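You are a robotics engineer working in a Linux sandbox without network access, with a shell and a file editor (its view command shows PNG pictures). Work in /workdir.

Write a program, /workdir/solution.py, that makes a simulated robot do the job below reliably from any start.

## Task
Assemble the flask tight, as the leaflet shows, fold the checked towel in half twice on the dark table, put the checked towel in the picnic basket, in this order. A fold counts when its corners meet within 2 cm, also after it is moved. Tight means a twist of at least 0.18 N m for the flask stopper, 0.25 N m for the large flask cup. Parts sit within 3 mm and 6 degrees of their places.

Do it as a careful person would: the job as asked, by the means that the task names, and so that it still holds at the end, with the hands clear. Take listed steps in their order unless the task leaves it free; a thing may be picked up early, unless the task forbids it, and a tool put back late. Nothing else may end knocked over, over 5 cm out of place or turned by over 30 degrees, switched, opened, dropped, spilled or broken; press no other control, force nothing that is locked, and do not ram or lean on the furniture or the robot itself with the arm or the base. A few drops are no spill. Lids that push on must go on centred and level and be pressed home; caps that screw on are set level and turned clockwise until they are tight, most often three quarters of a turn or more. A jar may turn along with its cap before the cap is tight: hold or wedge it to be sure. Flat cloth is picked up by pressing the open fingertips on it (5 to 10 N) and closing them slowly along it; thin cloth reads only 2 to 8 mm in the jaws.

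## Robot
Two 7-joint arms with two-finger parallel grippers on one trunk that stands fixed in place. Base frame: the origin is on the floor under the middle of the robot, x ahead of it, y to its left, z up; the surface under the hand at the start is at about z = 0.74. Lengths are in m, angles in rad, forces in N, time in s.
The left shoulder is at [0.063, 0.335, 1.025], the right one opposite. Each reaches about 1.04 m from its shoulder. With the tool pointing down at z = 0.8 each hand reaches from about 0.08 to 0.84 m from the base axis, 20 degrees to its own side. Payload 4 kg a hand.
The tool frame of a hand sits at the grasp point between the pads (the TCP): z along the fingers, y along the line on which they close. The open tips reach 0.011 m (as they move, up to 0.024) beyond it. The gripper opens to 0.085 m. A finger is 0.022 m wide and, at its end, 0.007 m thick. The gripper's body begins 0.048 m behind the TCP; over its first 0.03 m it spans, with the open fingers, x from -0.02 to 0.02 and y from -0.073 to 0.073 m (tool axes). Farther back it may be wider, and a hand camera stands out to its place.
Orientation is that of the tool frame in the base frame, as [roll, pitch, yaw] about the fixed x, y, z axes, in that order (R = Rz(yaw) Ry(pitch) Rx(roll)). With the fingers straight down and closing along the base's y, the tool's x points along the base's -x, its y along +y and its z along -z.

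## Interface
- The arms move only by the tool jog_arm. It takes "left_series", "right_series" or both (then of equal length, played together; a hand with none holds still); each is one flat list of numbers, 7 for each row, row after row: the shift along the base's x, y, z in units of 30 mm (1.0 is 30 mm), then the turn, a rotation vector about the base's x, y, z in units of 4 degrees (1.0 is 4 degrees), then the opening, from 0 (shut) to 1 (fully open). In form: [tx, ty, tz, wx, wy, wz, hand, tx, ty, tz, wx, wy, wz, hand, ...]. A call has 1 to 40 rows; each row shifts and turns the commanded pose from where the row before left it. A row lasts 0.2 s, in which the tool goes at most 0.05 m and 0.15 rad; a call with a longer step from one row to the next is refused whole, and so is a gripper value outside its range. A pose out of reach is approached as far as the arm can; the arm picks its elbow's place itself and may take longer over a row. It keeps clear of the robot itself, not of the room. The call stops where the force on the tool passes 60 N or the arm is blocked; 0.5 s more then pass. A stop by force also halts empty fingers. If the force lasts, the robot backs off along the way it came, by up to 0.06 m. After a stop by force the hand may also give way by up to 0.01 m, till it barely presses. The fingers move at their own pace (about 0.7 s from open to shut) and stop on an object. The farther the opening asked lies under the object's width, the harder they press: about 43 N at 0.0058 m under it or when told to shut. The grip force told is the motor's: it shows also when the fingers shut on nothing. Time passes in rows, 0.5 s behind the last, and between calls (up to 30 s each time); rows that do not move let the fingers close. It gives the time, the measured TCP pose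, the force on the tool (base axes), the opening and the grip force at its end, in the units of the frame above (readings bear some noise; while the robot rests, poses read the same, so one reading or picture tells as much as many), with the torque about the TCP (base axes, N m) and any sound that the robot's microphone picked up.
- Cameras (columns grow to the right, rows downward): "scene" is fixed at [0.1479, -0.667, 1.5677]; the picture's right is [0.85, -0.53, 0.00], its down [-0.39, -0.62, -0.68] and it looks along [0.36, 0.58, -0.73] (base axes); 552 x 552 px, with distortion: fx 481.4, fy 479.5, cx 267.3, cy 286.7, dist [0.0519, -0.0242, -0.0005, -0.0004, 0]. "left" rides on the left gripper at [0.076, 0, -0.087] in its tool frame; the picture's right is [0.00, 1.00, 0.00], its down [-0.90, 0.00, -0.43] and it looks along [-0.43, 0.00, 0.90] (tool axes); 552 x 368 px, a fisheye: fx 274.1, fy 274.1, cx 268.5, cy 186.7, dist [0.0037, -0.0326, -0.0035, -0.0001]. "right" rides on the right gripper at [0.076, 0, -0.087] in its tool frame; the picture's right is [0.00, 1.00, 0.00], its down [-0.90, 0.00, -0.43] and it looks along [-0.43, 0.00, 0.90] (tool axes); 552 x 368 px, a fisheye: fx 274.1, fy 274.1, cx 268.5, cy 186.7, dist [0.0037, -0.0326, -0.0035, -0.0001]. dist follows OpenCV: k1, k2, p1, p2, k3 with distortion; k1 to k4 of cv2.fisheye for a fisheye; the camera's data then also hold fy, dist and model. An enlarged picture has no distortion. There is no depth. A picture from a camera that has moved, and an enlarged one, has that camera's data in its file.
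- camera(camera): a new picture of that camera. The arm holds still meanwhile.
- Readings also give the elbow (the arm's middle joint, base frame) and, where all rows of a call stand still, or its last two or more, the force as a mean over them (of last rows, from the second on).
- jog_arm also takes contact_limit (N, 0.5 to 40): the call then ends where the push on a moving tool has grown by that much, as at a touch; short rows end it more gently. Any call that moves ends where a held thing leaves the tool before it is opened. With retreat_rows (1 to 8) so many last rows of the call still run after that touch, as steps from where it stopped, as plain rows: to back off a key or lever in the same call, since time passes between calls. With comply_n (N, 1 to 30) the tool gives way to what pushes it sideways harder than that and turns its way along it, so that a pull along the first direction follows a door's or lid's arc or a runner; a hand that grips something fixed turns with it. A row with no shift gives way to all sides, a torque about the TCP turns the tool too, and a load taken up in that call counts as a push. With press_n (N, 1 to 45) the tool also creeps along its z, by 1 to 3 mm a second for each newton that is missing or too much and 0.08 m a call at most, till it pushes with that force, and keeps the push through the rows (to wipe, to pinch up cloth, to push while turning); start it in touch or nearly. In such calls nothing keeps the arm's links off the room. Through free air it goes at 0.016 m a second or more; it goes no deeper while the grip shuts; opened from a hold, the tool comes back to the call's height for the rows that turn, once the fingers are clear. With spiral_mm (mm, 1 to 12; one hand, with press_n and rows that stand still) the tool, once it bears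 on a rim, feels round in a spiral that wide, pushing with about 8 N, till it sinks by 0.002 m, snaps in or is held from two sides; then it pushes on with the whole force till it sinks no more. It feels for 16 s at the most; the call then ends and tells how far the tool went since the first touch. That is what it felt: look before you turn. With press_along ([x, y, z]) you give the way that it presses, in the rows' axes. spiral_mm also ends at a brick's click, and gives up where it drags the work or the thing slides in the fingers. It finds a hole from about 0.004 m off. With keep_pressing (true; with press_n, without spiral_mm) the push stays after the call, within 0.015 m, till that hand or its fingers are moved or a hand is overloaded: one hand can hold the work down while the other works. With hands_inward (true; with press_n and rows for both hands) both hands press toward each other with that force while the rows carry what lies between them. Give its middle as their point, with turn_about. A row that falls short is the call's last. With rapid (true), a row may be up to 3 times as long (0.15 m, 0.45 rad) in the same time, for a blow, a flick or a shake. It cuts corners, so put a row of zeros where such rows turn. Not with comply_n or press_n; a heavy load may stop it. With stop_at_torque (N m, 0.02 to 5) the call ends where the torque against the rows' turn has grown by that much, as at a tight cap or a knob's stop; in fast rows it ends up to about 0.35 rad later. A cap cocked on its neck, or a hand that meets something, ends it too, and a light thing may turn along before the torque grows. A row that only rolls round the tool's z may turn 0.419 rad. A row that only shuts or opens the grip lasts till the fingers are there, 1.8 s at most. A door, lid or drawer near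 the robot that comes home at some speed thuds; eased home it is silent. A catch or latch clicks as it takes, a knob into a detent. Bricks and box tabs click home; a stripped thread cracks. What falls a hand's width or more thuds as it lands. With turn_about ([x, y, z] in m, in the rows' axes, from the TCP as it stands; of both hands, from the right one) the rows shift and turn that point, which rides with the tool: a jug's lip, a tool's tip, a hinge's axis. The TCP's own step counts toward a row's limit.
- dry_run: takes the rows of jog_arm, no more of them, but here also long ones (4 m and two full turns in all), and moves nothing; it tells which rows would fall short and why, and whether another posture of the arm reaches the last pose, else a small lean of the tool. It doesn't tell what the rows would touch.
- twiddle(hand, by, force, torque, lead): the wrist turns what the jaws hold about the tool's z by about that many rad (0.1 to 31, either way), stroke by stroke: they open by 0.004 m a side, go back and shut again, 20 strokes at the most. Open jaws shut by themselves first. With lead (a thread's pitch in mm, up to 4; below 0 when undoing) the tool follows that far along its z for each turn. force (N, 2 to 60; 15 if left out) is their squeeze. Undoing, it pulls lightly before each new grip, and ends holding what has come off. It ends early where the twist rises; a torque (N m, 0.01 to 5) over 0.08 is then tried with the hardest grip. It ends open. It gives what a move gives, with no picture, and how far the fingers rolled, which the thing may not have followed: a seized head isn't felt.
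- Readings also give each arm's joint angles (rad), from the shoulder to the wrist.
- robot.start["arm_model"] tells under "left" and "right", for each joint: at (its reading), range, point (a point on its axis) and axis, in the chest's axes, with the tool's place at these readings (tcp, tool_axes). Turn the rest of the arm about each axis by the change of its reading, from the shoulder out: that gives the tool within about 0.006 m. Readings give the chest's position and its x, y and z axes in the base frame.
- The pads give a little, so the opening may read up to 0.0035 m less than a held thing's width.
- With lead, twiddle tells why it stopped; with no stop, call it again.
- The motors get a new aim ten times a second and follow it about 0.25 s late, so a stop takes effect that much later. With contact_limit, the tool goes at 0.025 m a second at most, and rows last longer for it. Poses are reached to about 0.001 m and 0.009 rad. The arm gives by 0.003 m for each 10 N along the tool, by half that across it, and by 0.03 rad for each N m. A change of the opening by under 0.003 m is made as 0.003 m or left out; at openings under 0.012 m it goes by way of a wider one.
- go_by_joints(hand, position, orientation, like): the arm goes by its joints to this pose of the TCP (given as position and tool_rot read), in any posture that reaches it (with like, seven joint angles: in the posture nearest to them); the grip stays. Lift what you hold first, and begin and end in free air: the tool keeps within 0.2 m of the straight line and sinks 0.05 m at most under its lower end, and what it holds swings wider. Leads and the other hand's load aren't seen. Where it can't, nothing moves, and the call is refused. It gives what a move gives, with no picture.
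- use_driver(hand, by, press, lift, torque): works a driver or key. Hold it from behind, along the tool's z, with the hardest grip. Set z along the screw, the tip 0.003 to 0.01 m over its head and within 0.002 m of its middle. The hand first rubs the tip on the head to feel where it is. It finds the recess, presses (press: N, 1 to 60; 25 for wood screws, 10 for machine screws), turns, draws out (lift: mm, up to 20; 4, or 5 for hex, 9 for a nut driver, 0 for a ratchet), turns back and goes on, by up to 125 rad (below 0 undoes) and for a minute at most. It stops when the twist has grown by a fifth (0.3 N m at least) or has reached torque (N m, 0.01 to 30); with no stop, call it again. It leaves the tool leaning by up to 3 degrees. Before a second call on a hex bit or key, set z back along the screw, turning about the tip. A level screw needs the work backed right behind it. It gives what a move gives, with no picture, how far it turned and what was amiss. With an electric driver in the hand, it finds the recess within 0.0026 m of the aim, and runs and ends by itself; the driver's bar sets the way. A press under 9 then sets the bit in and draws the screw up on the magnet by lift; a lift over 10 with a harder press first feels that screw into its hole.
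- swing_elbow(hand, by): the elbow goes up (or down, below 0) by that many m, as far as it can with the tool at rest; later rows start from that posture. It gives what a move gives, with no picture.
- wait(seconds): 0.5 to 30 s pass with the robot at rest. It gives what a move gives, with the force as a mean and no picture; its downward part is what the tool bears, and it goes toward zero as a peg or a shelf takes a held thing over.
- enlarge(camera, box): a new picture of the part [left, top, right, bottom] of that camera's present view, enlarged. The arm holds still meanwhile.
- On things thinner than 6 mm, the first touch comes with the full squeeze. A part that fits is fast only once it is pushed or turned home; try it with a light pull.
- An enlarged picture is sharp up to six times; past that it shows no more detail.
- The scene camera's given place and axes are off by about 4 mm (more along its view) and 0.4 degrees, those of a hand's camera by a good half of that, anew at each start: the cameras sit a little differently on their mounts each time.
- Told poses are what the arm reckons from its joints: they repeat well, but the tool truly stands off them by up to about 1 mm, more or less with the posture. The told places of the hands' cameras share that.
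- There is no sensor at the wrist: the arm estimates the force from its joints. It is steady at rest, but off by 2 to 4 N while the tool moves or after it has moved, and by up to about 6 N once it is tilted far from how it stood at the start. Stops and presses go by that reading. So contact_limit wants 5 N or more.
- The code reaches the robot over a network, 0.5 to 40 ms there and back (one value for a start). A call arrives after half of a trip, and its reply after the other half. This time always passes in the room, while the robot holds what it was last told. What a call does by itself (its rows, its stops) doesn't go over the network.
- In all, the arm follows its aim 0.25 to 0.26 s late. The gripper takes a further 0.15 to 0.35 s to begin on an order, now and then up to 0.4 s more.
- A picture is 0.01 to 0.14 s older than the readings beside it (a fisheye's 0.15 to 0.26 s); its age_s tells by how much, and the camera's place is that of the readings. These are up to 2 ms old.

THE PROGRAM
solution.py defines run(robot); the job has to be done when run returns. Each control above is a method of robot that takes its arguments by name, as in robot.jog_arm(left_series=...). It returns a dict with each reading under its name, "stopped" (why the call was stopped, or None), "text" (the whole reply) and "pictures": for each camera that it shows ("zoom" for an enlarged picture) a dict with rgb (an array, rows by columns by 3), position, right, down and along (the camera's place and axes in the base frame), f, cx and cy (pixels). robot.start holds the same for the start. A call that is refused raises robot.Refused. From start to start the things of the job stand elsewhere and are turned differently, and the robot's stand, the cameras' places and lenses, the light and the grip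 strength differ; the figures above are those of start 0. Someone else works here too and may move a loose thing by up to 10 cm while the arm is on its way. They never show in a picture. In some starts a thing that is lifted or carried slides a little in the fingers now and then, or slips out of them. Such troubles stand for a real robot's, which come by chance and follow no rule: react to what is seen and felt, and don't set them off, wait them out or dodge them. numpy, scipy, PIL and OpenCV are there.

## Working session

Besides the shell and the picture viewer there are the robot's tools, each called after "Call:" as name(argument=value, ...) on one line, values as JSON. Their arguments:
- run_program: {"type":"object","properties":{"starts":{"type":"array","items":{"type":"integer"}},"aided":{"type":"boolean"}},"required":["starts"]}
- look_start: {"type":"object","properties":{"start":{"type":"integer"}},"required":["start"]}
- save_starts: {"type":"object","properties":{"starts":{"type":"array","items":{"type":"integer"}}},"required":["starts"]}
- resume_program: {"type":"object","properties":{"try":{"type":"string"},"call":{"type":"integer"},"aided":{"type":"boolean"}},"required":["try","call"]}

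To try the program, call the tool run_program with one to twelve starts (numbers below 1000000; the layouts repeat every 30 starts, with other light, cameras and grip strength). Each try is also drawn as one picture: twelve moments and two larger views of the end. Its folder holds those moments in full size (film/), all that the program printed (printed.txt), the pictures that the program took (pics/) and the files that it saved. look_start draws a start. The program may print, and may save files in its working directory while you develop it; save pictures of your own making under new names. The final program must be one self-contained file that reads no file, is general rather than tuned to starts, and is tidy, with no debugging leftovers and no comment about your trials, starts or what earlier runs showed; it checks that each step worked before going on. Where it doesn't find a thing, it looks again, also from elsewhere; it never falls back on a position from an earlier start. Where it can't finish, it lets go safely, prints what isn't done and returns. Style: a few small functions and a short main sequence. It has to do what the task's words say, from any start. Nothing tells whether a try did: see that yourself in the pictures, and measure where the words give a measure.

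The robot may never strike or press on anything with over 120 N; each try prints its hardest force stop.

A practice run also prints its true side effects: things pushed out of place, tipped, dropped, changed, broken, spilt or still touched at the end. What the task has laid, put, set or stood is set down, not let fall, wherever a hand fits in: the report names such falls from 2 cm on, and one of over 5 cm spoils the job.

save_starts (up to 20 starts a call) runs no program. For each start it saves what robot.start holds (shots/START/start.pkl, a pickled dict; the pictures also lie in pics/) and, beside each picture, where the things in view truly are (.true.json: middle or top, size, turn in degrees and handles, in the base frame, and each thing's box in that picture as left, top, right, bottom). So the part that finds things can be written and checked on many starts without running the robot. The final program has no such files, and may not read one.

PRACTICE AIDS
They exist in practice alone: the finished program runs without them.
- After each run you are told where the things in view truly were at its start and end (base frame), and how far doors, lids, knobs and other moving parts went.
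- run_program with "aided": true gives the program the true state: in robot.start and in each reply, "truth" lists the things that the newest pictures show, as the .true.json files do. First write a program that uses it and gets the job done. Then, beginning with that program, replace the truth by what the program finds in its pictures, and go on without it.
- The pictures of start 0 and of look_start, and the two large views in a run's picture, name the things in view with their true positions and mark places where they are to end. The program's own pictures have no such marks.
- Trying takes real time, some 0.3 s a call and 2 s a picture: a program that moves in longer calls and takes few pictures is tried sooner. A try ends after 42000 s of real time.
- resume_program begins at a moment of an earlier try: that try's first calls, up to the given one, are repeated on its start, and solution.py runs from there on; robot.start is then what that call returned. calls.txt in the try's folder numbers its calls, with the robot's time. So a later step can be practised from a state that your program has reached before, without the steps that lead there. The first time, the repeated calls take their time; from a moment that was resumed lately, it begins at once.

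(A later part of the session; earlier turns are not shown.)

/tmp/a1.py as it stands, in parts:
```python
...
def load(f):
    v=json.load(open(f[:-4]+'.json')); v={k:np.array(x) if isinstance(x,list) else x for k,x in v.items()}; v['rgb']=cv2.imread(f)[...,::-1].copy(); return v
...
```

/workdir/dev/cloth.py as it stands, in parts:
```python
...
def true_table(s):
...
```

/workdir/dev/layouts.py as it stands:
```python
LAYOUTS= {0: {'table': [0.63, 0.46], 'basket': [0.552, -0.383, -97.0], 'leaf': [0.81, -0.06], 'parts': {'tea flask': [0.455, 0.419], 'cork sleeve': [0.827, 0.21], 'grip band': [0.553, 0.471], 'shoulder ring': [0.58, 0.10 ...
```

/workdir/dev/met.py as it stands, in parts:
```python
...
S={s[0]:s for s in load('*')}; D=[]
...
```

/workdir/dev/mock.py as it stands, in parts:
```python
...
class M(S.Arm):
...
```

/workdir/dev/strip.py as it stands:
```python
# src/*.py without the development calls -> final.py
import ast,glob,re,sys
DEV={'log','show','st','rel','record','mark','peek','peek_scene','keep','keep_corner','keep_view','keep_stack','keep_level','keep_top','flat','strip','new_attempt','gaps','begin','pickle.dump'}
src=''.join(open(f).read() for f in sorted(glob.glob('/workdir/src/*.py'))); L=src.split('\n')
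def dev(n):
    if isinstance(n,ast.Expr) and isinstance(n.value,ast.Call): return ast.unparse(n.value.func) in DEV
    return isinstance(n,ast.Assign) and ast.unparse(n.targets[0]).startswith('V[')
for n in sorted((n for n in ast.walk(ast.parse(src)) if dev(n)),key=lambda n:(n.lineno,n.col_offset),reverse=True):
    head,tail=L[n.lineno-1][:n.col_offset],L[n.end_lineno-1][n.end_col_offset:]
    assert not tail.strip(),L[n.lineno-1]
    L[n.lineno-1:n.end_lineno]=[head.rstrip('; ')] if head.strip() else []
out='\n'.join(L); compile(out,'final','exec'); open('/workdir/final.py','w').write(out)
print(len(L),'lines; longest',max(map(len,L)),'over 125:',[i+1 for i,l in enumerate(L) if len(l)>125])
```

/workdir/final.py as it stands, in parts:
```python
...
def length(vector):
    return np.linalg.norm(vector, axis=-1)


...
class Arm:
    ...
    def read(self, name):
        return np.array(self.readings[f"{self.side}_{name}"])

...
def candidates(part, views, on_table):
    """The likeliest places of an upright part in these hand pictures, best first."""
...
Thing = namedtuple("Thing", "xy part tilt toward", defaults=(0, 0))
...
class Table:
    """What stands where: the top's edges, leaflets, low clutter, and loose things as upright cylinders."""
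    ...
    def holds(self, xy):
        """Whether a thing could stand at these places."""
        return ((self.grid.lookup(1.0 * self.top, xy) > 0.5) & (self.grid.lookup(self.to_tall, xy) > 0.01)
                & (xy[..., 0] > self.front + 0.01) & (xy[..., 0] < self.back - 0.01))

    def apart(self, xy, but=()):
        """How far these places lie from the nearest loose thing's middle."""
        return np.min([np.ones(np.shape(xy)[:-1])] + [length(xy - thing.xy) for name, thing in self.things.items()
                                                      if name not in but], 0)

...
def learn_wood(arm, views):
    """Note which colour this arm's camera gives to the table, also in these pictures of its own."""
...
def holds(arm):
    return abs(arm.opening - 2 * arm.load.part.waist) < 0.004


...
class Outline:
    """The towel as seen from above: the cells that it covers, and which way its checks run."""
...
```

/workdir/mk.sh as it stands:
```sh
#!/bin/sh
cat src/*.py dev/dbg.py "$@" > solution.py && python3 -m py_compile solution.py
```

```bash
cd /workdir && python3 dev/strip.py && python3 dev/names.py final.py && cat > /tmp/a6.py <<'EOF'
import sys,re; sys.path.insert(0,'/tmp'); from a5 import *
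import old_final as O
def views_of(run):
    arms=M('left'),M('right'); out=[]
    for a in arms:
        fs=sorted(glob.glob(run+'/pics/0[0-4]?_%s.png'%a.side)); fs=[f for f in fs if int(f.split('/')[-1][:3])>5][:12]
        out.append(S.learn_wood(a,[load(f) for f in fs]))
    return out
l,r=views_of('/workdir/runs/093_start222'); t,z=true_table(12)
for name,vs in(('left',[l[4],l[11]]),('right',[r[7],r[8]])):
    o=Outline(vs,t,z); print(name,o.centre.round(3),o.size.round(3),round(o.area,4))
l,r=views_of(glob.glob('/workdir/runs/092_start177')[0])
for Z in (O,S):
    table=Z.Table(l+r); e={}
    for part in (Z.FLASK,*Z.PARTS):
        p=Z.candidates(part,l+r,lambda xy:table.holds(xy)&(table.apart(xy)>0.035))[0]; table.things[part.name]=Z.Thing(p,part); e[part.name]=round(1000*length(p-LAYOUTS[27]['parts'][part.name]))
    print(Z.__name__,e)
EOF
timeout 200 python3 /tmp/a6.py; ./mk.sh dev/layouts.py dev/cloth.py dev/x37.py; timeout 300 python3 dev/mock.py 21 10 13 8 1 | cut -c1-160
```

```text
2235 lines; longest 125 over 125: []
undefined []
unused [] []
left [ 0.401 -0.097] [0.227 0.195] 0.033
right [ 0.4   -0.087] [0.224 0.191] 0.0333Traceback (most recent call last):
  File "/tmp/a6.py", line 12, in <module>
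    l,r=views_of(glob.glob('/workdir/runs/092_start177')[0])
                 ~~~~~~~~~~~~~~~~~~~~~~~~~~~~~~~~~~~~~~~^^^
IndexError: list index out of range
Traceback (most recent call last):
  File "/workdir/dev/mock.py", line 74, in <module>
    for a in sys.argv[1:] or range(30): one(*[f(v) for f,v in zip((int,float),str(a).split(':'))])
                                        ~~~^^^^^^^^^^^^^^^^^^^^^^^^^^^^^^^^^^^^^^^^^^^^^^^^^^^^^^^
  File "/workdir/dev/mock.py", line 69, in one
    S.pack(arms,t,z,o); S.fetch(arms,t,z); S.rest_both(arms,t)
                        ~~~~~~~^^^^^^^^^^
  File "/workdir/solution.py", line 2199, in fetch
    shed(arms, table, zone)
    ~~~~^^^^^^^^^^^^^^^^^^^
  File "/workdir/solution.py", line 1893, in shed
    make_way(arms, table)
    ~~~~~~~~^^^^^^^^^^^^^
  File "/workdir/solution.py", line 1620, in make_way
    left, right = (limb(each.read("elbow"), each.position, each.axes) for each in arms)
    ^^^^^^^^^^^
  File "/workdir/solution.py", line 1620, in <genexpr>
    left, right = (limb(each.read("elbow"), each.position, each.axes) for each in arms)
                        ~~~~~~~~~^^^^^^^^^
  File "/workdir/dev/mock.py", line 13, in read
    def read(s,n): return {'finger_force':30,'joint angles':np.zeros(7)}[n]
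                          ~~~~~~~~~~~~~~~~~~~~~~~~~~~~~~~~~~~~~~~~~~~~~~^^^
KeyError: 'elbow'
```

```bash
cd /workdir && sed -i "s/'joint angles':np.zeros(7)}/'joint angles':np.zeros(7),'elbow':s.shoulder+[0.1,0,0.4]}/" dev/mock.py; timeout 300 python3 dev/mock.py 21 10 13 8 1 | cut -c1-160; sed -i "s#092_start177#*_start177#; s#\[0\])\$#[-1])#" /tmp/a6.py; timeout 200 python3 /tmp/a6.py
```

```text
21 front 0.32 far 0.67 y -0.18 ('fold_lengthwise:>release:', {'left joint': [2.0, 1.1]})
1 front 0.27 far 0.62 y -0.03 ('fold_across:follow({arm: [on_ridge(arm, *station) for station in stations] for arm', {'left joint': [2.0, -0.6]})
left [ 0.401 -0.097] [0.227 0.195] 0.033
right [ 0.4   -0.087] [0.224 0.191] 0.0333
old_final {'tea flask': 473, 'cork sleeve': 5, 'grip band': 5, 'shoulder ring': 4, 'leaf infuser': 4, 'stopper seal': 4, 'flask stopper': 3, 'small flask cup': 5, 'large flask cup': 6}
final {'tea flask': 473, 'cork sleeve': 5, 'grip band': 5, 'shoulder ring': 4, 'leaf infuser': 4, 'stopper seal': 4, 'flask stopper': 3, 'small flask cup': 3, 'large flask cup': 6}
```

```bash
cd /workdir && ls -d runs/*_start177; for d in runs/*_start177; do cat $d/printed.txt; head -30 $d/log.txt | cut -c1-200; done; python3 -c "
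exec(open('dev/layouts.py').read()); print(LAYOUTS[27])"
```

```text
runs/088_start177
the towel did not follow both hands; trying again
done; beginning the towel anew
the corners of the second fold don't meet; beginning the towel anew
the corners of the second fold don't meet; beginning the towel anew
Not done: fold the towel, put it in the basket (time).
layout 27 [0.63, 0.46]
first tea flask [-0.08 -0.12 -0.14] [-25 472]
first cork sleeve [ 0.14 -0.15 -0.15] [-1  5]
first grip band [-0.18] [-1  5]
first shoulder ring [ 0.02 -0.43 -0.47] [-1  4]
first leaf infuser [ 0.4  -0.08 -0.2 ] [-1  4]
first stopper seal [ 0.07 -0.18] [-2  4]
first flask stopper [-0.01 -0.09 -0.28] [-1  3]
first small flask cup [ 0.11 -0.18 -0.23] [-1  5]
first large flask cup [-0.03 -0.53] [-4  5]
builder left
measure tea flask 0.162 [-0.0001  0.0094] c 0.078 u 0.7229 r 0 true (array([-25.1, 481.4]), 0)
measure tea flask 0.162 [-0.0089  0.0041] c 0.0743 u 0.6613 r 0 true (array([ -9.9, 484.1]), 0)
measure tea flask 0.162 [ 0.0034 -0.0087] c 0.0565 u 0.7211 r 0 true (array([ 50.4, 279.3]), 0)
measure tea flask 0.162 [ 0.0059 -0.0047] c 0.0355 u 0.689 r 0 true (array([-181.1,  393.3]), 0)
measure tea flask 0.162 [ 0.0031 -0.0056] c 0.437 u 0.1839 r 0 true (array([-1.9,  4.4]), 0)
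  picked tea flask l t 124.8 [0.8034 0.2712 0.8946] [-0.15  0.35  0.  ] F [-2.3, -1.4, 0.9] T [-0.09, -0.19, 0.07] op 0.0471 26.6
measure tea flask 0.162 [-0.0037  0.0009] c 1.601 u 0.0856 r 0 true (array([-3.7,  1.9]), 0)
measure tea flask 0.162 [0.0042 0.0027] c 2.1061 u 0.1391 r 0 true (array([0.5, 4.6]), 0)
measure tea flask 0.162 [-0.0003 -0.0001] c 1.5991 u 0.0833 r 0 true (array([-4. ,  1.8]), 0)
measure tea flask 0.162 [ 0.0016 -0.0052] c 1.9246 u 0.1118 r 0 true (array([-2. , -3.3]), 0)
calibrate left [ 0.4599  0.5494 -0.0028 -0.0031] [0.0001]
measure cork sleeve 0.06 [ 0.0013 -0.0044] c 0.6609 u 0.104 r 0 true (array([0.3, 0.6]), 0)
  picked cork sleeve l t 168.5 [0.4347 0.3292 0.8109] [-0.  0.  0.] F [1.5, 0.7, -0.7] T [-0.15, 0.24, 0.12] op 0.0612 27.0
measure tea flask 0.162 [ 0.0039 -0.0015] c 1.6605 u 0.093 r 0 true (array([0.3, 0.4]), 0)
slip [0. 0.]
over seat -0.0009 True
mounted cork sleeve 188.6
measure grip band 0.018 [ 0.0013 -0.0046] c 0.9881 u 0.3385 r 0 true (array([0.3, 0.4]), 0)
  picked grip band l t 202.2 [0.589  0.1246 0.7664] [-0.75  0.    0.  ] F [-0.3, 1.0, -2.7] T [-0.23, -0.1, 0.04] op 0.0609 27.3
{'table': [0.63, 0.46], 'basket': [0.547, -0.406, -96.0], 'leaf': [0.763, -0.061], 'parts': {'tea flask': [0.813, 0.266], 'cork sleeve': [0.435, 0.329], 'grip band': [0.589, 0.125], 'shoulder ring': [0.651, 0.224], 'leaf infuser': [0.421, 0.144], 'stopper seal': [0.556, 0.47], 'small flask cup': [0.683, 0.363], 'flask stopper': [0.517, 0.237], 'large flask cup': [0.778, 0.441]}}
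```

```bash
cd /workdir && python3 dev/strip.py && python3 dev/names.py final.py && cp final.py solution.py && cp final.py /tmp/final_097.py && rm -rf /tmp/src_097 && cp -r src /tmp/src_097 && diff /tmp/final_093.py solution.py
```

```text
2235 lines; longest 125 over 125: []
undefined []
unused [] []
200c200
<         return dict(view, position=view["position"] - offset - self.axes @ self.lens_error)
---
>         return dict(view, position=view["position"] - offset - self.axes @ self.lens_error, wood=self.wood)
293,297c293,297
<     """The table's colour in this picture."""
<     pixels = camera["rgb"][::3, ::3].reshape(-1, 3).astype(float) + 1
<     red, green, blue = pixels.T
<     brown = (red > 1.25 * green) & (red < 1.65 * green) & (green > 1.2 * blue) & (green < 1.7 * blue) & (red > 45)
<     return np.median(pixels[brown] if brown.sum() > 200 else pixels, axis=0)
---
>     """The table's colour in this picture, from the pixels whose hue is about the one that its camera gives to wood."""
>     pixels = camera["rgb"][::3, ::3].reshape(-1, 3) + 1.0
>     warmth = -np.diff(np.log(pixels / camera["wood"]))
>     brown = np.all((warmth > (-0.11, -0.15)) & (warmth < (0.16, 0.19)), 1) & (pixels[:, 0] > 45)
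>     return np.median(pixels[brown], 0) if brown.sum() > 200 else camera["wood"]
723a724,732
> def learn_wood(arm, views):
>     """Note which colour this arm's camera gives to the table, also in these pictures of its own."""
>     strip = Grid((0.43, 0.05), (0.58, 0.5), 0.005).level(0)
>     arm.wood = np.median(np.vstack([sample(view, strip)[in_view(view, strip)] for view in views]), 0)
>     for _ in range(3):
>         arm.wood = np.median([wood_colour(dict(view, wood=arm.wood)) for view in views], 0)
>     return [dict(view, wood=arm.wood) for view in views]
> 
> 
732,734c741
<     for index, arm in enumerate(arms):
<         arm.wood = np.median([wood_colour(view) for view in views[index::2]], 0)
<     return views
---
>     return learn_wood(arms[0], views[::2]) + learn_wood(arms[1], views[1::2])
1562a1570,1575
> def limb(elbow, position, axes):
>     """Points on the middle line of a forearm and its hand."""
>     wrist, hand = (position - back * axes[:, 2] for back in (0.31, 0.1))
>     return np.vstack([np.linspace(elbow, wrist, 9), np.linspace(wrist, hand, 6)])
> 
> 
1564,1565c1577,1578
<     """The least distance between the middle lines of the two forearms and hands in these poses."""
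<     lines = []
---
>     """The least distance between the two forearms and hands in these poses."""
>     limbs = []
1567,1571c1580,1592
<         along = tool_axes(attitude)[:, 2]
<         wrist, lean = position - 0.31 * along, arm.posture(position, attitude)[1]
<         elbow = arm.shoulder + UPPER * np.append(np.sin(lean) * heading(bearing(wrist - arm.shoulder)), np.cos(lean))
<         lines.append(np.vstack([np.linspace(elbow, wrist, 9), np.linspace(wrist, position - 0.1 * along, 6)]))
<     return length(lines[0][:, None] - lines[1]).min()
---
>         turn, lean = arm.posture(position, attitude)[:2]
>         elbow = arm.shoulder + UPPER * np.append(np.sin(lean) * heading(turn * arm.winding), np.cos(lean))
>         limbs.append(limb(elbow, position, tool_axes(attitude)))
>     return length(limbs[0][:, None] - limbs[1]).min()
> 
> 
> def make_way(arms, table):
>     """While the arms stand so close that they would block each other, draw each toward its own side."""
>     for arm in 4 * tuple(arms):
>         left, right = (limb(each.read("elbow"), each.position, each.axes) for each in arms)
>         pose = arm.aim - [0, 0.03 * arm.winding, 0], arm.attitude
>         if length(left[:, None] - right).min() < 0.15 and hand_room(table, [pose], arm.width) > 0:
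>             arm.go(*pose)
1835a1857
>     make_way(arms, table)
1937,1938c1959,1961
<     """Raise the strip's short middle line from its far end, clamp the sloping ridge near the hems, and lift it level."""
<     def on_ridge(arm, rise, slope, short=0.0, back=0.0):
---
>     """Raise the strip's short middle line from its far end, clamp the sloping ridge near the hems,
>     and lift it level, toward the robot's middle, where the arms keep clear of each other."""
>     def on_ridge(arm, rise, slope, short=0.0, back=0.0, aside=0.0):
1941c1964
<         crest = at(hems - back * ahead, rise) + along * np.append(np.cos(slope) * ahead, np.sin(slope))
---
>         crest = at(hems - back * ahead + [0, aside], rise) + along * np.append(np.cos(slope) * ahead, np.sin(slope))
1961,1962c1984,1986
<     back = max(hems[0] - 0.4, 0)
<     stations = (0.015, 0.55), (0.035, 0.35), (0.1, 0.12, 0, max(back - 0.03, 0)), (LONG / 2 + 0.025, 0.12, 0, back)
---
>     back, aside = max(hems[0] - 0.4, 0), np.clip(hems[1], -0.06, 0.06) - hems[1]
>     stations = [(0.015, 0.55), (0.035, 0.35), (0.1, 0.12, 0, max(back - 0.03, 0)),
>                 (LONG / 2 + 0.025, 0.12, 0, back, aside)]
2037a2062,2064
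>     out = min(0.042, table.front - STAND - 0.025)
>     places = [(out + 0.003, 0.1), (out, 0), (out - 0.008, -0.9 * dip), (0.006, -dip),
>               (0.006, -0.7 * dip), (0.01, -0.3 * dip), (0.008, 0.003)]
2040,2041c2067
<         way = [lower_tip(*place) for place in ((0.045, 0.1), (0.042, 0), (0.034, -0.9 * dip), (0.006, -dip),
<                                                (0.006, -0.7 * dip), (0.01, -0.3 * dip), (0.008, 0.003))]
---
>         way = [lower_tip(*place) for place in places]
```

Call:
run_program(starts=[222,261,242,243,245,248,250,253,256,258,265,267])

```text
start 222: the program ran to its end; ended at 1545 s after 786 calls; force stops 0; side effects: none; picture: runs/097_start222/film.png
truly, at the start (base frame, m): tea flask middle [0.564, 0.301, 0.821], turned 52.0 degrees; cork sleeve middle [0.536, 0.502, 0.77], turned 9.0 degrees; grip band middle [0.666, 0.397, 0.749], turned -152.0 degrees; shoulder ring middle [0.424, 0.451, 0.745], turned -61.0 degrees; leaf infuser middle [0.556, 0.219, 0.765], turned 48.0 degrees; stopper seal middle [0.455, 0.242, 0.746], turned 55.0 degrees; small flask cup middle [0.383, 0.142, 0.764], turned -137.0 degrees; flask stopper middle [0.516, 0.382, 0.751], turned -104.0 degrees; large flask cup middle [0.477, 0.112, 0.771], turned -2.0 degrees; checked towel middle [0.414, -0.094, 0.763], its own corners [[0.407, -0.053, 0.741], [0.509, -0.171, 0.785], [0.422, -0.101, 0.806], [0.326, 0.011, 0.741]], 25% lying open; dark table top [0.53, 0.46, 0.74], turned -90.0 degrees; picnic basket top [0.495, -0.382, 0.745], turned -83.0 degrees; flask leaflet middle [0.701, 0.002, 0.883], turned -90.0 degrees; red airlock middle [0.58, 0.593, 0.778], turned -90.0 degrees
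truly, at the end (base frame, m): tea flask middle [0.407, 0.579, 0.821], turned 83.0 degrees; cork sleeve middle [0.407, 0.58, 0.8], turned 38.0 degrees; grip band middle [0.407, 0.58, 0.839], turned -129.0 degrees; shoulder ring middle [0.406, 0.579, 0.875], turned -12.0 degrees; large flask cup middle [0.407, 0.579, 0.911], turned -126.0 degrees; checked towel middle [0.492, -0.387, 0.75], its own corners [[0.592, -0.306, 0.748], [0.593, -0.31, 0.748], [0.589, -0.305, 0.746], [0.567, -0.315, 0.751]], 25% lying open; dark table top [0.53, 0.46, 0.74], turned -90.0 degrees; picnic basket top [0.495, -0.382, 0.745], turned -83.0 degrees; picnic basket middle [0.495, -0.382, 0.767], turned -83.0 degrees; red airlock middle [0.58, 0.593, 0.778], turned -90.0 degrees; airlock bell middle [0.46, 0.65, 0.755], turned -90.0 degrees; yellow vented lid middle [0.365, 0.64, 0.75], turned -90.0 degrees; blue airlock middle [0.58, 0.655, 0.778], turned -90.0 degrees; drying block middle [0.58, 0.655, 0.753], turned -90.0 degrees; airlock bell middle [0.46, 0.72, 0.755], turned -90.0 degrees; yellow airlock middle [0.58, 0.717, 0.778], turned -90.0 degrees
the fingers missed the cork sleeve; trying again
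the towel does not lie well folded in the basket; beginning the towel anew

start 261: the program ran to its end; ended at 105 s after 71 calls; force stops 0; side effects: none; picture: runs/097_start261/film.png
truly, at the start (base frame, m): tea flask middle [0.706, -0.241, 0.821], turned 68.0 degrees; cork sleeve middle [0.659, -0.045, 0.77], turned 108.0 degrees; grip band middle [0.606, -0.37, 0.749], turned 127.0 degrees; shoulder ring middle [0.545, -0.215, 0.745], turned -152.0 degrees; leaf infuser middle [0.581, 0.064, 0.765], turned -137.0 degrees; stopper seal middle [0.597, -0.137, 0.746], turned -46.0 degrees; small flask cup middle [0.422, 0.036, 0.764], turned -177.0 degrees; flask stopper middle [0.462, -0.341, 0.751], turned 5.0 degrees; large flask cup middle [0.491, -0.037, 0.771], turned 13.0 degrees; checked towel middle [0.465, -0.547, 0.763], its own corners [[0.482, -0.486, 0.741], [0.564, -0.601, 0.792], [0.47, -0.572, 0.803], [0.427, -0.438, 0.741]], 25% lying open; dark table top [0.58, 0.01, 0.74], turned -90.0 degrees; picnic basket top [0.528, -0.856, 0.745], turned -90.0 degrees; flask leaflet middle [0.759, -0.511, 0.883], turned -90.0 degrees; red airlock middle [0.63, 0.143, 0.778], turned -90.0 degrees
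truly, at the end (base frame, m): tea flask middle [0.782, -0.324, 0.77], turned 43.0 degrees; cork sleeve middle [0.659, -0.045, 0.77], turned 108.0 degrees; grip band middle [0.606, -0.37, 0.749], turned 127.0 degrees; shoulder ring middle [0.545, -0.215, 0.745], turned -152.0 degrees; leaf infuser middle [0.581, 0.064, 0.765], turned -137.0 degrees; stopper seal middle [0.597, -0.137, 0.746], turned -46.0 degrees; small flask cup middle [0.422, 0.036, 0.764], turned -177.0 degrees; flask stopper middle [0.462, -0.341, 0.751], turned 5.0 degrees; large flask cup middle [0.491, -0.037, 0.771], turned 13.0 degrees; checked towel middle [0.465, -0.547, 0.763], its own corners [[0.482, -0.486, 0.741], [0.564, -0.601, 0.792], [0.47, -0.572, 0.803], [0.427, -0.438, 0.741]], 25% lying open; dark table top [0.58, 0.01, 0.74], turned -90.0 degrees; picnic basket top [0.528, -0.856, 0.745], turned -90.0 degrees; flask leaflet middle [0.759, -0.518, 0.883], turned -90.0 degrees
the right arm was stopped on its way; trying again
Not done: assemble the flask, fold the towel, put it in the basket (the tea flask lies where no hand can take it).

start 242: the program ran to its end; ended at 1045 s after 550 calls; force stops 0; side effects: none; picture: runs/097_start242/film.png
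truly, at the start (base frame, m): tea flask middle [0.514, 0.281, 0.821], turned 170.0 degrees; cork sleeve middle [0.651, 0.192, 0.77], turned -117.0 degrees; grip band middle [0.392, 0.292, 0.749], turned -10.0 degrees; shoulder ring middle [0.513, 0.378, 0.745], turned 99.0 degrees; leaf infuser middle [0.707, 0.432, 0.765], turned 135.0 degrees; stopper seal middle [0.559, 0.093, 0.746], turned -3.0 degrees; small flask cup middle [0.542, 0.171, 0.764], turned -117.0 degrees; flask stopper middle [0.611, 0.275, 0.751], turned -125.0 degrees; large flask cup middle [0.635, 0.383, 0.771], turned -4.0 degrees; checked towel middle [0.547, -0.132, 0.762], its own corners [[0.534, -0.098, 0.741], [0.655, -0.196, 0.772], [0.568, -0.145, 0.798], [0.458, -0.041, 0.741]], 23% lying open; dark table top [0.58, 0.41, 0.74], turned -90.0 degrees; picnic basket top [0.512, -0.433, 0.745], turned -93.0 degrees; flask leaflet middle [0.757, -0.14, 0.883], turned -89.0 degrees; picnic basket middle [0.512, -0.433, 0.767], turned -93.0 degrees
truly, at the end (base frame, m): tea flask middle [0.521, 0.475, 0.821], turned 169.0 degrees; cork sleeve middle [0.521, 0.475, 0.8], turned -89.0 degrees; grip band middle [0.521, 0.475, 0.839], turned -114.0 degrees; shoulder ring middle [0.52, 0.475, 0.875], turned 48.0 degrees; large flask cup middle [0.521, 0.475, 0.911], turned 160.0 degrees; checked towel middle [0.513, -0.43, 0.748], its own corners [[0.623, -0.367, 0.747], [0.619, -0.361, 0.747], [0.621, -0.357, 0.756], [0.62, -0.365, 0.746]], 26% lying open; dark table top [0.58, 0.41, 0.74], turned -90.0 degrees; picnic basket top [0.512, -0.433, 0.745], turned -93.0 degrees; picnic basket middle [0.512, -0.433, 0.767], turned -93.0 degrees; yellow vented lid middle [0.415, 0.59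, 0.75], turned -90.0 degrees; airlock bell middle [0.51, 0.6, 0.755], turned -90.0 degrees; red airlock middle [0.63, 0.543, 0.778], turned -90.0 degrees; red vented lid middle [0.415, 0.665, 0.75], turned -90.0 degrees; blue airlock middle [0.63, 0.605, 0.778], turned -90.0 degrees; airlock bell middle [0.51, 0.67, 0.755], turned -90.0 degrees; yellow airlock middle [0.63, 0.667, 0.778], turned -90.0 degrees

start 243: the program ran to its end; ended at 1596 s after 840 calls; force stops 0; side effects: none; picture: runs/097_start243/film.png
truly, at the start (base frame, m): tea flask middle [0.535, 0.273, 0.821], turned 65.0 degrees; cork sleeve middle [0.649, 0.305, 0.77], turned -178.0 degrees; grip band middle [0.628, 0.193, 0.749], turned 81.0 degrees; shoulder ring middle [0.503, 0.511, 0.745], turned -120.0 degrees; leaf infuser middle [0.59, 0.445, 0.765], turned 166.0 degrees; stopper seal middle [0.469, 0.398, 0.746], turned 34.0 degrees; small flask cup middle [0.37, 0.303, 0.764], turned 58.0 degrees; flask stopper middle [0.521, 0.116, 0.751], turned 111.0 degrees; large flask cup middle [0.665, 0.379, 0.771], turned -89.0 degrees; checked towel middle [0.439, -0.036, 0.764], its own corners [[0.468, 0.02, 0.741], [0.533, -0.089, 0.752], [0.464, -0.063, 0.797], [0.417, 0.072, 0.741]], 24% lying open; dark table top [0.53, 0.46, 0.74], turned -90.0 degrees; picnic basket top [0.468, -0.342, 0.745], turned -86.0 degrees; red airlock middle [0.58, 0.593, 0.778], turned -90.0 degrees; blue airlock middle [0.58, 0.655, 0.778], turned -90.0 degrees; airlock bell middle [0.46, 0.65, 0.755], turned -90.0 degrees; drying block middle [0.58, 0.655, 0.753], turned -90.0 degrees
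truly, at the end (base frame, m): tea flask middle [0.535, 0.521, 0.821], turned 41.0 degrees; cork sleeve middle [0.535, 0.521, 0.8], turned 165.0 degrees; grip band middle [0.535, 0.521, 0.839], turned 25.0 degrees; shoulder ring middle [0.535, 0.521, 0.875], turned -151.0 degrees; large flask cup middle [0.535, 0.521, 0.911], turned 171.0 degrees; checked towel middle [0.467, -0.342, 0.75], its own corners [[0.568, -0.259, 0.746], [0.571, -0.268, 0.749], [0.565, -0.266, 0.746], [0.559, -0.257, 0.754]], 26% lying open; dark table top [0.53, 0.46, 0.74], turned -90.0 degrees; picnic basket top [0.468, -0.342, 0.745], turned -86.0 degrees; picnic basket middle [0.468, -0.342, 0.767], turned -86.0 degrees; red airlock middle [0.58, 0.593, 0.778], turned -90.0 degrees; airlock bell middle [0.46, 0.65, 0.755], turned -90.0 degrees; yellow vented lid middle [0.365, 0.64, 0.75], turned -90.0 degrees; blue airlock middle [0.58, 0.655, 0.778], turned -90.0 degrees; drying block middle [0.58, 0.655, 0.753], turned -90.0 degrees; airlock bell middle [0.46, 0.72, 0.755], turned -90.0 degrees; red vented lid middle [0.365, 0.715, 0.75], turned -90.0 degrees
the fingers missed the small flask cup; trying again
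the left arm was stopped on its way; trying again
the towel does not lie well folded in the basket; beginning the towel anew

start 245: the program ran to its end; ended at 2513 s after 1158 calls; force stops 0; side effects: none; picture: runs/097_start245/film.png
truly, at the start (base frame, m): tea flask middle [0.534, 0.405, 0.821], turned -8.0 degrees; cork sleeve middle [0.585, 0.504, 0.77], turned -12.0 degrees; grip band middle [0.622, 0.143, 0.749], turned 65.0 degrees; shoulder ring middle [0.427, 0.197, 0.745], turned 148.0 degrees; leaf infuser middle [0.373, 0.299, 0.765], turned -19.0 degrees; stopper seal middle [0.422, 0.514, 0.746], turned -91.0 degrees; small flask cup middle [0.521, 0.198, 0.764], turned 144.0 degrees; flask stopper middle [0.553, 0.302, 0.751], turned 146.0 degrees; large flask cup middle [0.665, 0.379, 0.771], turned 161.0 degrees; checked towel middle [0.468, -0.068, 0.761], its own corners [[0.465, -0.03, 0.741], [0.571, -0.124, 0.749], [0.481, -0.083, 0.791], [0.399, 0.047, 0.741]], 25% lying open; picnic basket top [0.579, -0.356, 0.745], turned -95.0 degrees
truly, at the end (base frame, m): tea flask middle [0.537, 0.506, 0.821], turned -17.0 degrees; cork sleeve middle [0.537, 0.507, 0.8], turned -14.0 degrees; grip band middle [0.537, 0.507, 0.839], turned -123.0 degrees; shoulder ring middle [0.537, 0.505, 0.875], turned 167.0 degrees; large flask cup middle [0.537, 0.506, 0.911], turned -33.0 degrees; checked towel middle [0.582, -0.348, 0.749], its own corners [[0.688, -0.286, 0.75], [0.69, -0.287, 0.757], [0.697, -0.284, 0.757], [0.698, -0.288, 0.751]], 26% lying open; dark table top [0.58, 0.51, 0.74], turned -90.0 degrees; picnic basket top [0.579, -0.356, 0.745], turned -95.0 degrees; picnic basket middle [0.579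, -0.356, 0.767], turned -95.0 degrees; yellow vented lid middle [0.415, 0.69, 0.75], turned -90.0 degrees; red airlock middle [0.63, 0.643, 0.778], turned -90.0 degrees; airlock bell middle [0.51, 0.7, 0.755], turned -90.0 degrees
the fingers missed the stopper seal; trying again
the fingers did not get the towel; trying again
the towel did not follow both hands; trying again
the hands were stopped on their way to the towel; trying again
the hands were stopped on their way to the towel; trying again
the towel does not lie well folded in the basket; beginning the towel anew

start 248: the program ran to its end; ended at 6050 s after 2429 calls; force stops 0; side effects: none; picture: runs/097_start248/film.png
truly, at the start (base frame, m): tea flask middle [0.517, 0.285, 0.821], turned -152.0 degrees; cork sleeve middle [0.658, 0.515, 0.77], turned 53.0 degrees; grip band middle [0.492, 0.154, 0.749], turned 80.0 degrees; shoulder ring middle [0.517, 0.507, 0.745], turned 157.0 degrees; leaf infuser middle [0.593, 0.41, 0.765], turned -35.0 degrees; stopper seal middle [0.434, 0.341, 0.746], turned 5.0 degrees; small flask cup middle [0.602, 0.123, 0.764], turned 174.0 degrees; flask stopper middle [0.602, 0.279, 0.751], turned -54.0 degrees; large flask cup middle [0.421, 0.45, 0.771], turned -73.0 degrees; checked towel middle [0.537, -0.03, 0.764], its own corners [[0.537, 0.011, 0.741], [0.627, -0.073, 0.774], [0.541, -0.035, 0.796], [0.461, 0.062, 0.741]], 22% lying open; dark table top [0.58, 0.51, 0.74], turned -90.0 degrees; picnic basket top [0.501, -0.314, 0.745], turned -87.0 degrees; flask leaflet middle [0.755, -0.058, 0.883], turned -90.0 degrees; picnic basket middle [0.501, -0.314, 0.767], turned -87.0 degrees
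truly, at the end (base frame, m): tea flask middle [0.504, 0.55, 0.821], turned -170.0 degrees; cork sleeve middle [0.504, 0.55, 0.8], turned 53.0 degrees; grip band middle [0.504, 0.551, 0.839], turned 150.0 degrees; shoulder ring middle [0.505, 0.55, 0.875], turned 122.0 degrees; large flask cup middle [0.504, 0.55, 0.911], turned 61.0 degrees; checked towel middle [0.515, 0.098, 0.742], its own corners [[0.365, 0.317, 0.749], [0.372, -0.102, 0.741], [0.676, -0.115, 0.741], [0.653, 0.301, 0.752]], 94% lying open; dark table top [0.58, 0.51, 0.74], turned -90.0 degrees; picnic basket top [0.501, -0.314, 0.745], turned -87.0 degrees; picnic basket middle [0.501, -0.314, 0.767], turned -87.0 degrees; flask leaflet middle [0.755, -0.058, 0.883], turned -90.0 degrees; yellow vented lid middle [0.415, 0.69, 0.75], turned -90.0 degrees; red airlock middle [0.63, 0.643, 0.778], turned -90.0 degrees; airlock bell middle [0.51, 0.7, 0.755], turned -90.0 degrees
the left arm was stopped on its way; trying again
the jaws did not get the towel's four layers; beginning the towel anew
the hands were stopped on their way to the towel; trying again
the hands were stopped on their way to the towel; trying again
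the fingers did not get the towel; trying again
the towel did not follow both hands; trying again
the hands were stopped on their way to the towel; trying again
the towel would not lie flat; beginning the towel anew
the towel did not follow both hands; trying again
the right arm was stopped on its way; beginning the towel anew
the hands were stopped on their way to the towel; trying again
the fingers did not get the towel; trying again
the fingers did not get the towel; trying again
the hands were stopped on their way to the towel; trying again
the towel would not lie flat; beginning the towel anew
the hands were stopped on their way to the towel; trying again
Not done: fold the towel, put it in the basket (the towel kept coming out askew).

start 250: the program ran to its end; ended at 6007 s after 2913 calls; force stops 0; side effects: none; picture: runs/097_start250/film.png
truly, at the start (base frame, m): tea flask middle [0.381, 0.576, 0.821], turned -138.0 degrees; cork sleeve middle [0.571, 0.578, 0.77], turned -44.0 degrees; grip band middle [0.655, 0.423, 0.749], turned 121.0 degrees; shoulder ring middle [0.45, 0.469, 0.745], turned -96.0 degrees; leaf infuser middle [0.7, 0.544, 0.765], turned -175.0 degrees; stopper seal middle [0.468, 0.6, 0.746], turned 11.0 degrees; small flask cup middle [0.573, 0.494, 0.764], turned 87.0 degrees; flask stopper middle [0.57, 0.21, 0.751], turned 7.0 degrees; large flask cup middle [0.375, 0.381, 0.771], turned 101.0 degrees; checked towel middle [0.473, 0.101, 0.763], its own corners [[0.474, 0.151, 0.741], [0.536, 0.076, 0.778], [0.483, 0.091, 0.795], [0.385, 0.195, 0.741]], 24% lying open; dark table top [0.58, 0.61, 0.74], turned -90.0 degrees; picnic basket top [0.609, -0.241, 0.745], turned -87.0 degrees; flask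 leaflet middle [0.704, 0.102, 0.883], turned -92.0 degrees
truly, at the end (base frame, m): tea flask middle [0.505, 0.625, 0.821], turned -156.0 degrees; cork sleeve middle [0.505, 0.625, 0.8], turned -53.0 degrees; grip band middle [0.505, 0.625, 0.839], turned 149.0 degrees; shoulder ring middle [0.505, 0.625, 0.875], turned -75.0 degrees; large flask cup middle [0.505, 0.625, 0.911], turned -117.0 degrees; checked towel middle [0.489, 0.152, 0.742], its own corners [[0.355, 0.379, 0.747], [0.333, -0.052, 0.753], [0.564, -0.071, 0.745], [0.57, 0.352, 0.756]], 85% lying open; dark table top [0.58, 0.61, 0.74], turned -90.0 degrees; picnic basket top [0.61, -0.242, 0.745], turned -87.0 degrees; flask leaflet middle [0.704, 0.102, 0.883], turned -92.0 degrees; picnic basket middle [0.61, -0.242, 0.767], turned -87.0 degrees; red airlock middle [0.63, 0.743, 0.778], turned -90.0 degrees
the corners of the second fold don't meet; beginning the towel anew
the towel does not lie well folded in the basket; beginning the towel anew
the towel would not lie flat; beginning the towel anew
the towel would not lie flat; beginning the towel anew
the towel would not lie flat; beginning the towel anew
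Not done: fold the towel, put it in the basket (the towel kept coming out askew).

start 253: the program ran to its end; ended at 1232 s after 674 calls; force stops 0; side effects: none; picture: runs/097_start253/film.png
truly, at the start (base frame, m): tea flask middle [0.696, 0.4, 0.821], turned -51.0 degrees; cork sleeve middle [0.457, 0.668, 0.77], turned 179.0 degrees; grip band middle [0.588, 0.185, 0.749], turned -87.0 degrees; shoulder ring middle [0.521, 0.494, 0.745], turned -107.0 degrees; leaf infuser middle [0.504, 0.412, 0.765], turned -176.0 degrees; stopper seal middle [0.426, 0.482, 0.746], turned -109.0 degrees; small flask cup middle [0.596, 0.276, 0.764], turned 167.0 degrees; flask stopper middle [0.417, 0.289, 0.751], turned -150.0 degrees; large flask cup middle [0.656, 0.536, 0.771], turned 46.0 degrees; checked towel middle [0.59, 0.006, 0.762], its own corners [[0.622, 0.047, 0.741], [0.637, -0.063, 0.777], [0.595, -0.035, 0.794], [0.53, 0.065, 0.741]], 27% lying open; dark table top [0.63, 0.56, 0.74], turned -90.0 degrees; picnic basket top [0.658, -0.281, 0.745], turned -84.0 degrees
truly, at the end (base frame, m): tea flask middle [0.594, 0.58, 0.821], turned -61.0 degrees; cork sleeve middle [0.595, 0.581, 0.8], turned 127.0 degrees; grip band middle [0.595, 0.58, 0.839], turned -112.0 degrees; shoulder ring middle [0.594, 0.58, 0.875], turned 143.0 degrees; large flask cup middle [0.594, 0.58, 0.911], turned -149.0 degrees; checked towel middle [0.662, -0.277, 0.749], its own corners [[0.759, -0.194, 0.753], [0.76, -0.193, 0.749], [0.751, -0.188, 0.747], [0.755, -0.191, 0.757]], 26% lying open; dark table top [0.63, 0.56, 0.74], turned -90.0 degrees; picnic basket top [0.658, -0.281, 0.745], turned -84.0 degrees
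the left arm was stopped on its way; trying again
the left arm was stopped on its way; trying again
the towel did not follow both hands; trying again

start 256: the program ran to its end; ended at 1419 s after 760 calls; force stops 0; side effects: none; picture: runs/097_start256/film.png
truly, at the start (base frame, m): tea flask middle [0.568, 0.369, 0.821], turned -153.0 degrees; cork sleeve middle [0.55, 0.044, 0.77], turned 85.0 degrees; grip band middle [0.439, 0.459, 0.749], turned -89.0 degrees; shoulder ring middle [0.398, 0.36, 0.745], turned -64.0 degrees; leaf infuser middle [0.496, 0.267, 0.765], turned -171.0 degrees; stopper seal middle [0.671, 0.3, 0.746], turned 101.0 degrees; small flask cup middle [0.46, 0.058, 0.764], turned 155.0 degrees; flask stopper middle [0.37, 0.17, 0.751], turned 26.0 degrees; large flask cup middle [0.468, 0.173, 0.771], turned 143.0 degrees; checked towel middle [0.447, -0.24, 0.762], its own corners [[0.447, -0.212, 0.741], [0.523, -0.366, 0.741], [0.454, -0.258, 0.809], [0.38, -0.13, 0.741]], 27% lying open; dark table top [0.53, 0.36, 0.74], turned -90.0 degrees; picnic basket top [0.44, -0.484, 0.745], turned -92.0 degrees; flask leaflet middle [0.714, -0.165, 0.883], turned -90.0 degrees; red airlock middle [0.58, 0.493, 0.778], turned -90.0 degrees; airlock bell middle [0.46, 0.55, 0.755], turned -90.0 degrees; blue airlock middle [0.58, 0.555, 0.778], turned -90.0 degrees
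truly, at the end (base frame, m): tea flask middle [0.489, 0.477, 0.821], turned -146.0 degrees; cork sleeve middle [0.49, 0.477, 0.8], turned 124.0 degrees; grip band middle [0.49, 0.476, 0.839], turned -18.0 degrees; shoulder ring middle [0.489, 0.476, 0.875], turned -68.0 degrees; large flask cup middle [0.489, 0.477, 0.911], turned 52.0 degrees; checked towel middle [0.438, -0.488, 0.75], its own corners [[0.547, -0.421, 0.747], [0.55, -0.429, 0.747], [0.543, -0.422, 0.746], [0.541, -0.414, 0.75]], 26% lying open; dark table top [0.53, 0.36, 0.74], turned -90.0 degrees; picnic basket top [0.44, -0.484, 0.745], turned -92.0 degrees; picnic basket middle [0.44, -0.484, 0.767], turned -92.0 degrees; airlock bell middle [0.46, 0.55, 0.755], turned -90.0 degrees; red airlock middle [0.58, 0.493, 0.778], turned -90.0 degrees; yellow vented lid middle [0.365, 0.54, 0.75], turned -90.0 degrees; blue airlock middle [0.58, 0.555, 0.778], turned -90.0 degrees; airlock bell middle [0.46, 0.62, 0.755], turned -90.0 degrees; red vented lid middle [0.365, 0.615, 0.75], turned -90.0 degrees; yellow airlock middle [0.58, 0.617, 0.778], turned -90.0 degrees
the left arm was stopped on its way; trying again
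the small flask cup got away; trying again
the small flask cup got away; trying again
the left arm was stopped on its way; trying again
the fingers missed the small flask cup; trying again

start 258: the program ran to its end; ended at 6056 s after 2612 calls; force stops 0; side effects: none; picture: runs/097_start258/film.png
truly, at the start (base frame, m): tea flask middle [0.555, 0.114, 0.821], turned 180.0 degrees; cork sleeve middle [0.698, 0.335, 0.77], turned -180.0 degrees; grip band middle [0.491, 0.338, 0.749], turned 86.0 degrees; shoulder ring middle [0.68, 0.235, 0.745], turned 165.0 degrees; leaf infuser middle [0.579, 0.235, 0.765], turned -169.0 degrees; stopper seal middle [0.416, 0.083, 0.746], turned -172.0 degrees; small flask cup middle [0.405, 0.301, 0.764], turned -164.0 degrees; flask stopper middle [0.673, 0.085, 0.751], turned -81.0 degrees; large flask cup middle [0.444, 0.015, 0.771], turned -79.0 degrees; checked towel middle [0.521, -0.234, 0.761], its own corners [[0.55, -0.176, 0.741], [0.569, -0.349, 0.755], [0.521, -0.259, 0.781], [0.485, -0.125, 0.741]], 24% lying open; dark table top [0.58, 0.31, 0.74], turned -90.0 degrees; picnic basket top [0.543, -0.528, 0.745], turned -80.0 degrees; flask leaflet middle [0.743, -0.175, 0.883], turned -91.0 degrees; red airlock middle [0.63, 0.443, 0.778], turned -90.0 degrees; airlock bell middle [0.51, 0.5, 0.755], turned -90.0 degrees; blue airlock middle [0.63, 0.505, 0.778], turned -90.0 degrees
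truly, at the end (base frame, m): tea flask middle [0.717, 0.477, 0.821], turned -152.0 degrees; cork sleeve middle [0.718, 0.477, 0.8], turned -167.0 degrees; grip band middle [0.717, 0.476, 0.839], turned -130.0 degrees; shoulder ring middle [0.717, 0.476, 0.875], turned 179.0 degrees; large flask cup middle [0.717, 0.477, 0.911], turned 151.0 degrees; checked towel middle [0.511, -0.007, 0.742], its own corners [[0.67, -0.195, 0.756], [0.633, 0.221, 0.741], [0.334, 0.187, 0.741], [0.38, -0.235, 0.748]], 97% lying open; dark table top [0.58, 0.31, 0.74], turned -90.0 degrees; picnic basket top [0.543, -0.528, 0.745], turned -80.0 degrees; yellow vented lid middle [0.415, 0.49, 0.75], turned -90.0 degrees; flask leaflet middle [0.744, -0.175, 0.883], turned -91.0 degrees; airlock bell middle [0.51, 0.5, 0.755], turned -90.0 degrees; red airlock middle [0.63, 0.443, 0.778], turned -90.0 degrees; red vented lid middle [0.415, 0.565, 0.75], turned -90.0 degrees; blue airlock middle [0.63, 0.505, 0.778], turned -90.0 degrees; airlock bell middle [0.51, 0.57, 0.755], turned -90.0 degrees; drying block middle [0.63, 0.505, 0.753], turned -90.0 degrees
the corners of the second fold don't meet; beginning the towel anew
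the towel does not lie well folded in the basket; beginning the towel anew
the towel does not lie well folded in the basket; beginning the towel anew
the corners of the second fold don't meet; beginning the towel anew
the corners of the second fold don't meet; beginning the towel anew
Not done: fold the towel, put it in the basket (the towel kept coming out askew).

start 265: the program ran to its end; ended at 3122 s after 1525 calls; force stops 0; side effects: none; picture: runs/097_start265/film.png
truly, at the start (base frame, m): tea flask middle [0.55, 0.09, 0.821], turned -21.0 degrees; cork sleeve middle [0.684, 0.193, 0.77], turned 86.0 degrees; grip band middle [0.54, 0.204, 0.749], turned -40.0 degrees; shoulder ring middle [0.674, 0.344, 0.745], turned 42.0 degrees; leaf infuser middle [0.317, 0.121, 0.765], turned -6.0 degrees; stopper seal middle [0.503, 0.313, 0.746], turned 0.0 degrees; small flask cup middle [0.411, 0.079, 0.764], turned -173.0 degrees; flask stopper middle [0.458, 0.216, 0.751], turned 66.0 degrees; large flask cup middle [0.437, 0.404, 0.771], turned 139.0 degrees; checked towel middle [0.457, -0.227, 0.762], its own corners [[0.456, -0.184, 0.741], [0.562, -0.282, 0.749], [0.466, -0.24, 0.794], [0.393, -0.103, 0.741]], 25% lying open; dark table top [0.53, 0.36, 0.74], turned -90.0 degrees; picnic basket top [0.51, -0.495, 0.745], turned -91.0 degrees; flask leaflet middle [0.714, -0.165, 0.883], turned -90.0 degrees; picnic basket middle [0.51, -0.495, 0.767], turned -91.0 degrees
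truly, at the end (base frame, m): tea flask middle [0.491, 0.476, 0.821], turned 9.0 degrees; cork sleeve middle [0.491, 0.476, 0.8], turned 108.0 degrees; grip band middle [0.491, 0.476, 0.839], turned -8.0 degrees; shoulder ring middle [0.49, 0.476, 0.875], turned 53.0 degrees; large flask cup middle [0.491, 0.476, 0.911], turned -90.0 degrees; checked towel middle [0.508, -0.497, 0.75], its own corners [[0.613, -0.428, 0.747], [0.612, -0.431, 0.76], [0.616, -0.428, 0.753], [0.618, -0.429, 0.75]], 25% lying open; dark table top [0.53, 0.36, 0.74], turned -90.0 degrees; picnic basket top [0.51, -0.495, 0.745], turned -91.0 degrees; airlock bell middle [0.46, 0.55, 0.755], turned -90.0 degrees; red airlock middle [0.58, 0.493, 0.778], turned -90.0 degrees; picnic basket middle [0.51, -0.495, 0.767], turned -91.0 degrees; yellow vented lid middle [0.365, 0.54, 0.75], turned -90.0 degrees; blue airlock middle [0.58, 0.555, 0.778], turned -90.0 degrees; airlock bell middle [0.46, 0.62, 0.755], turned -90.0 degrees; red vented lid middle [0.365, 0.615, 0.75], turned -90.0 degrees; yellow airlock middle [0.58, 0.617, 0.778], turned -90.0 degrees
the left arm was stopped on its way; trying again
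the towel does not lie well folded in the basket; beginning the towel anew
the towel does not lie well folded in the basket; beginning the towel anew
the towel does not lie well folded in the basket; beginning the towel anew
the towel does not lie well folded in the basket; beginning the towel anew

start 267: the program ran to its end; ended at 1529 s after 801 calls; force stops 0; side effects: none; picture: runs/097_start267/film.png
truly, at the start (base frame, m): tea flask middle [0.813, 0.266, 0.821], turned 76.0 degrees; cork sleeve middle [0.435, 0.329, 0.77], turned -69.0 degrees; grip band middle [0.589, 0.125, 0.749], turned 62.0 degrees; shoulder ring middle [0.651, 0.224, 0.745], turned -152.0 degrees; leaf infuser middle [0.421, 0.144, 0.765], turned -66.0 degrees; stopper seal middle [0.556, 0.47, 0.746], turned 156.0 degrees; small flask cup middle [0.683, 0.363, 0.764], turned 53.0 degrees; flask stopper middle [0.517, 0.237, 0.751], turned -102.0 degrees; large flask cup middle [0.778, 0.441, 0.771], turned 13.0 degrees; checked towel middle [0.565, -0.089, 0.764], its own corners [[0.571, -0.02, 0.741], [0.663, -0.098, 0.765], [0.574, -0.092, 0.807], [0.473, 0.01, 0.741]], 24% lying open; dark table top [0.63, 0.46, 0.74], turned -90.0 degrees; picnic basket top [0.547, -0.406, 0.745], turned -96.0 degrees; flask leaflet middle [0.763, -0.061, 0.883], turned -89.0 degrees
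truly, at the end (base frame, m): tea flask middle [0.466, 0.557, 0.821], turned 63.0 degrees; cork sleeve middle [0.466, 0.558, 0.8], turned -42.0 degrees; grip band middle [0.466, 0.557, 0.839], turned 123.0 degrees; shoulder ring middle [0.465, 0.557, 0.875], turned 108.0 degrees; large flask cup middle [0.466, 0.557, 0.911], turned 176.0 degrees; checked towel middle [0.549, -0.405, 0.748], its own corners [[0.662, -0.34, 0.754], [0.66, -0.349, 0.746], [0.662, -0.35, 0.748], [0.663, -0.346, 0.75]], 27% lying open; dark table top [0.63, 0.46, 0.74], turned -90.0 degrees; picnic basket top [0.547, -0.406, 0.745], turned -96.0 degrees; picnic basket middle [0.547, -0.406, 0.767], turned -96.0 degrees; yellow vented lid middle [0.465, 0.64, 0.75], turned -90.0 degrees; airlock bell middle [0.56, 0.65, 0.755], turned -90.0 degrees; red vented lid middle [0.465, 0.715, 0.75], turned -90.0 degrees; red airlock middle [0.68, 0.593, 0.778], turned -90.0 degrees
the towel does not lie well folded in the basket; beginning the towel anew
```

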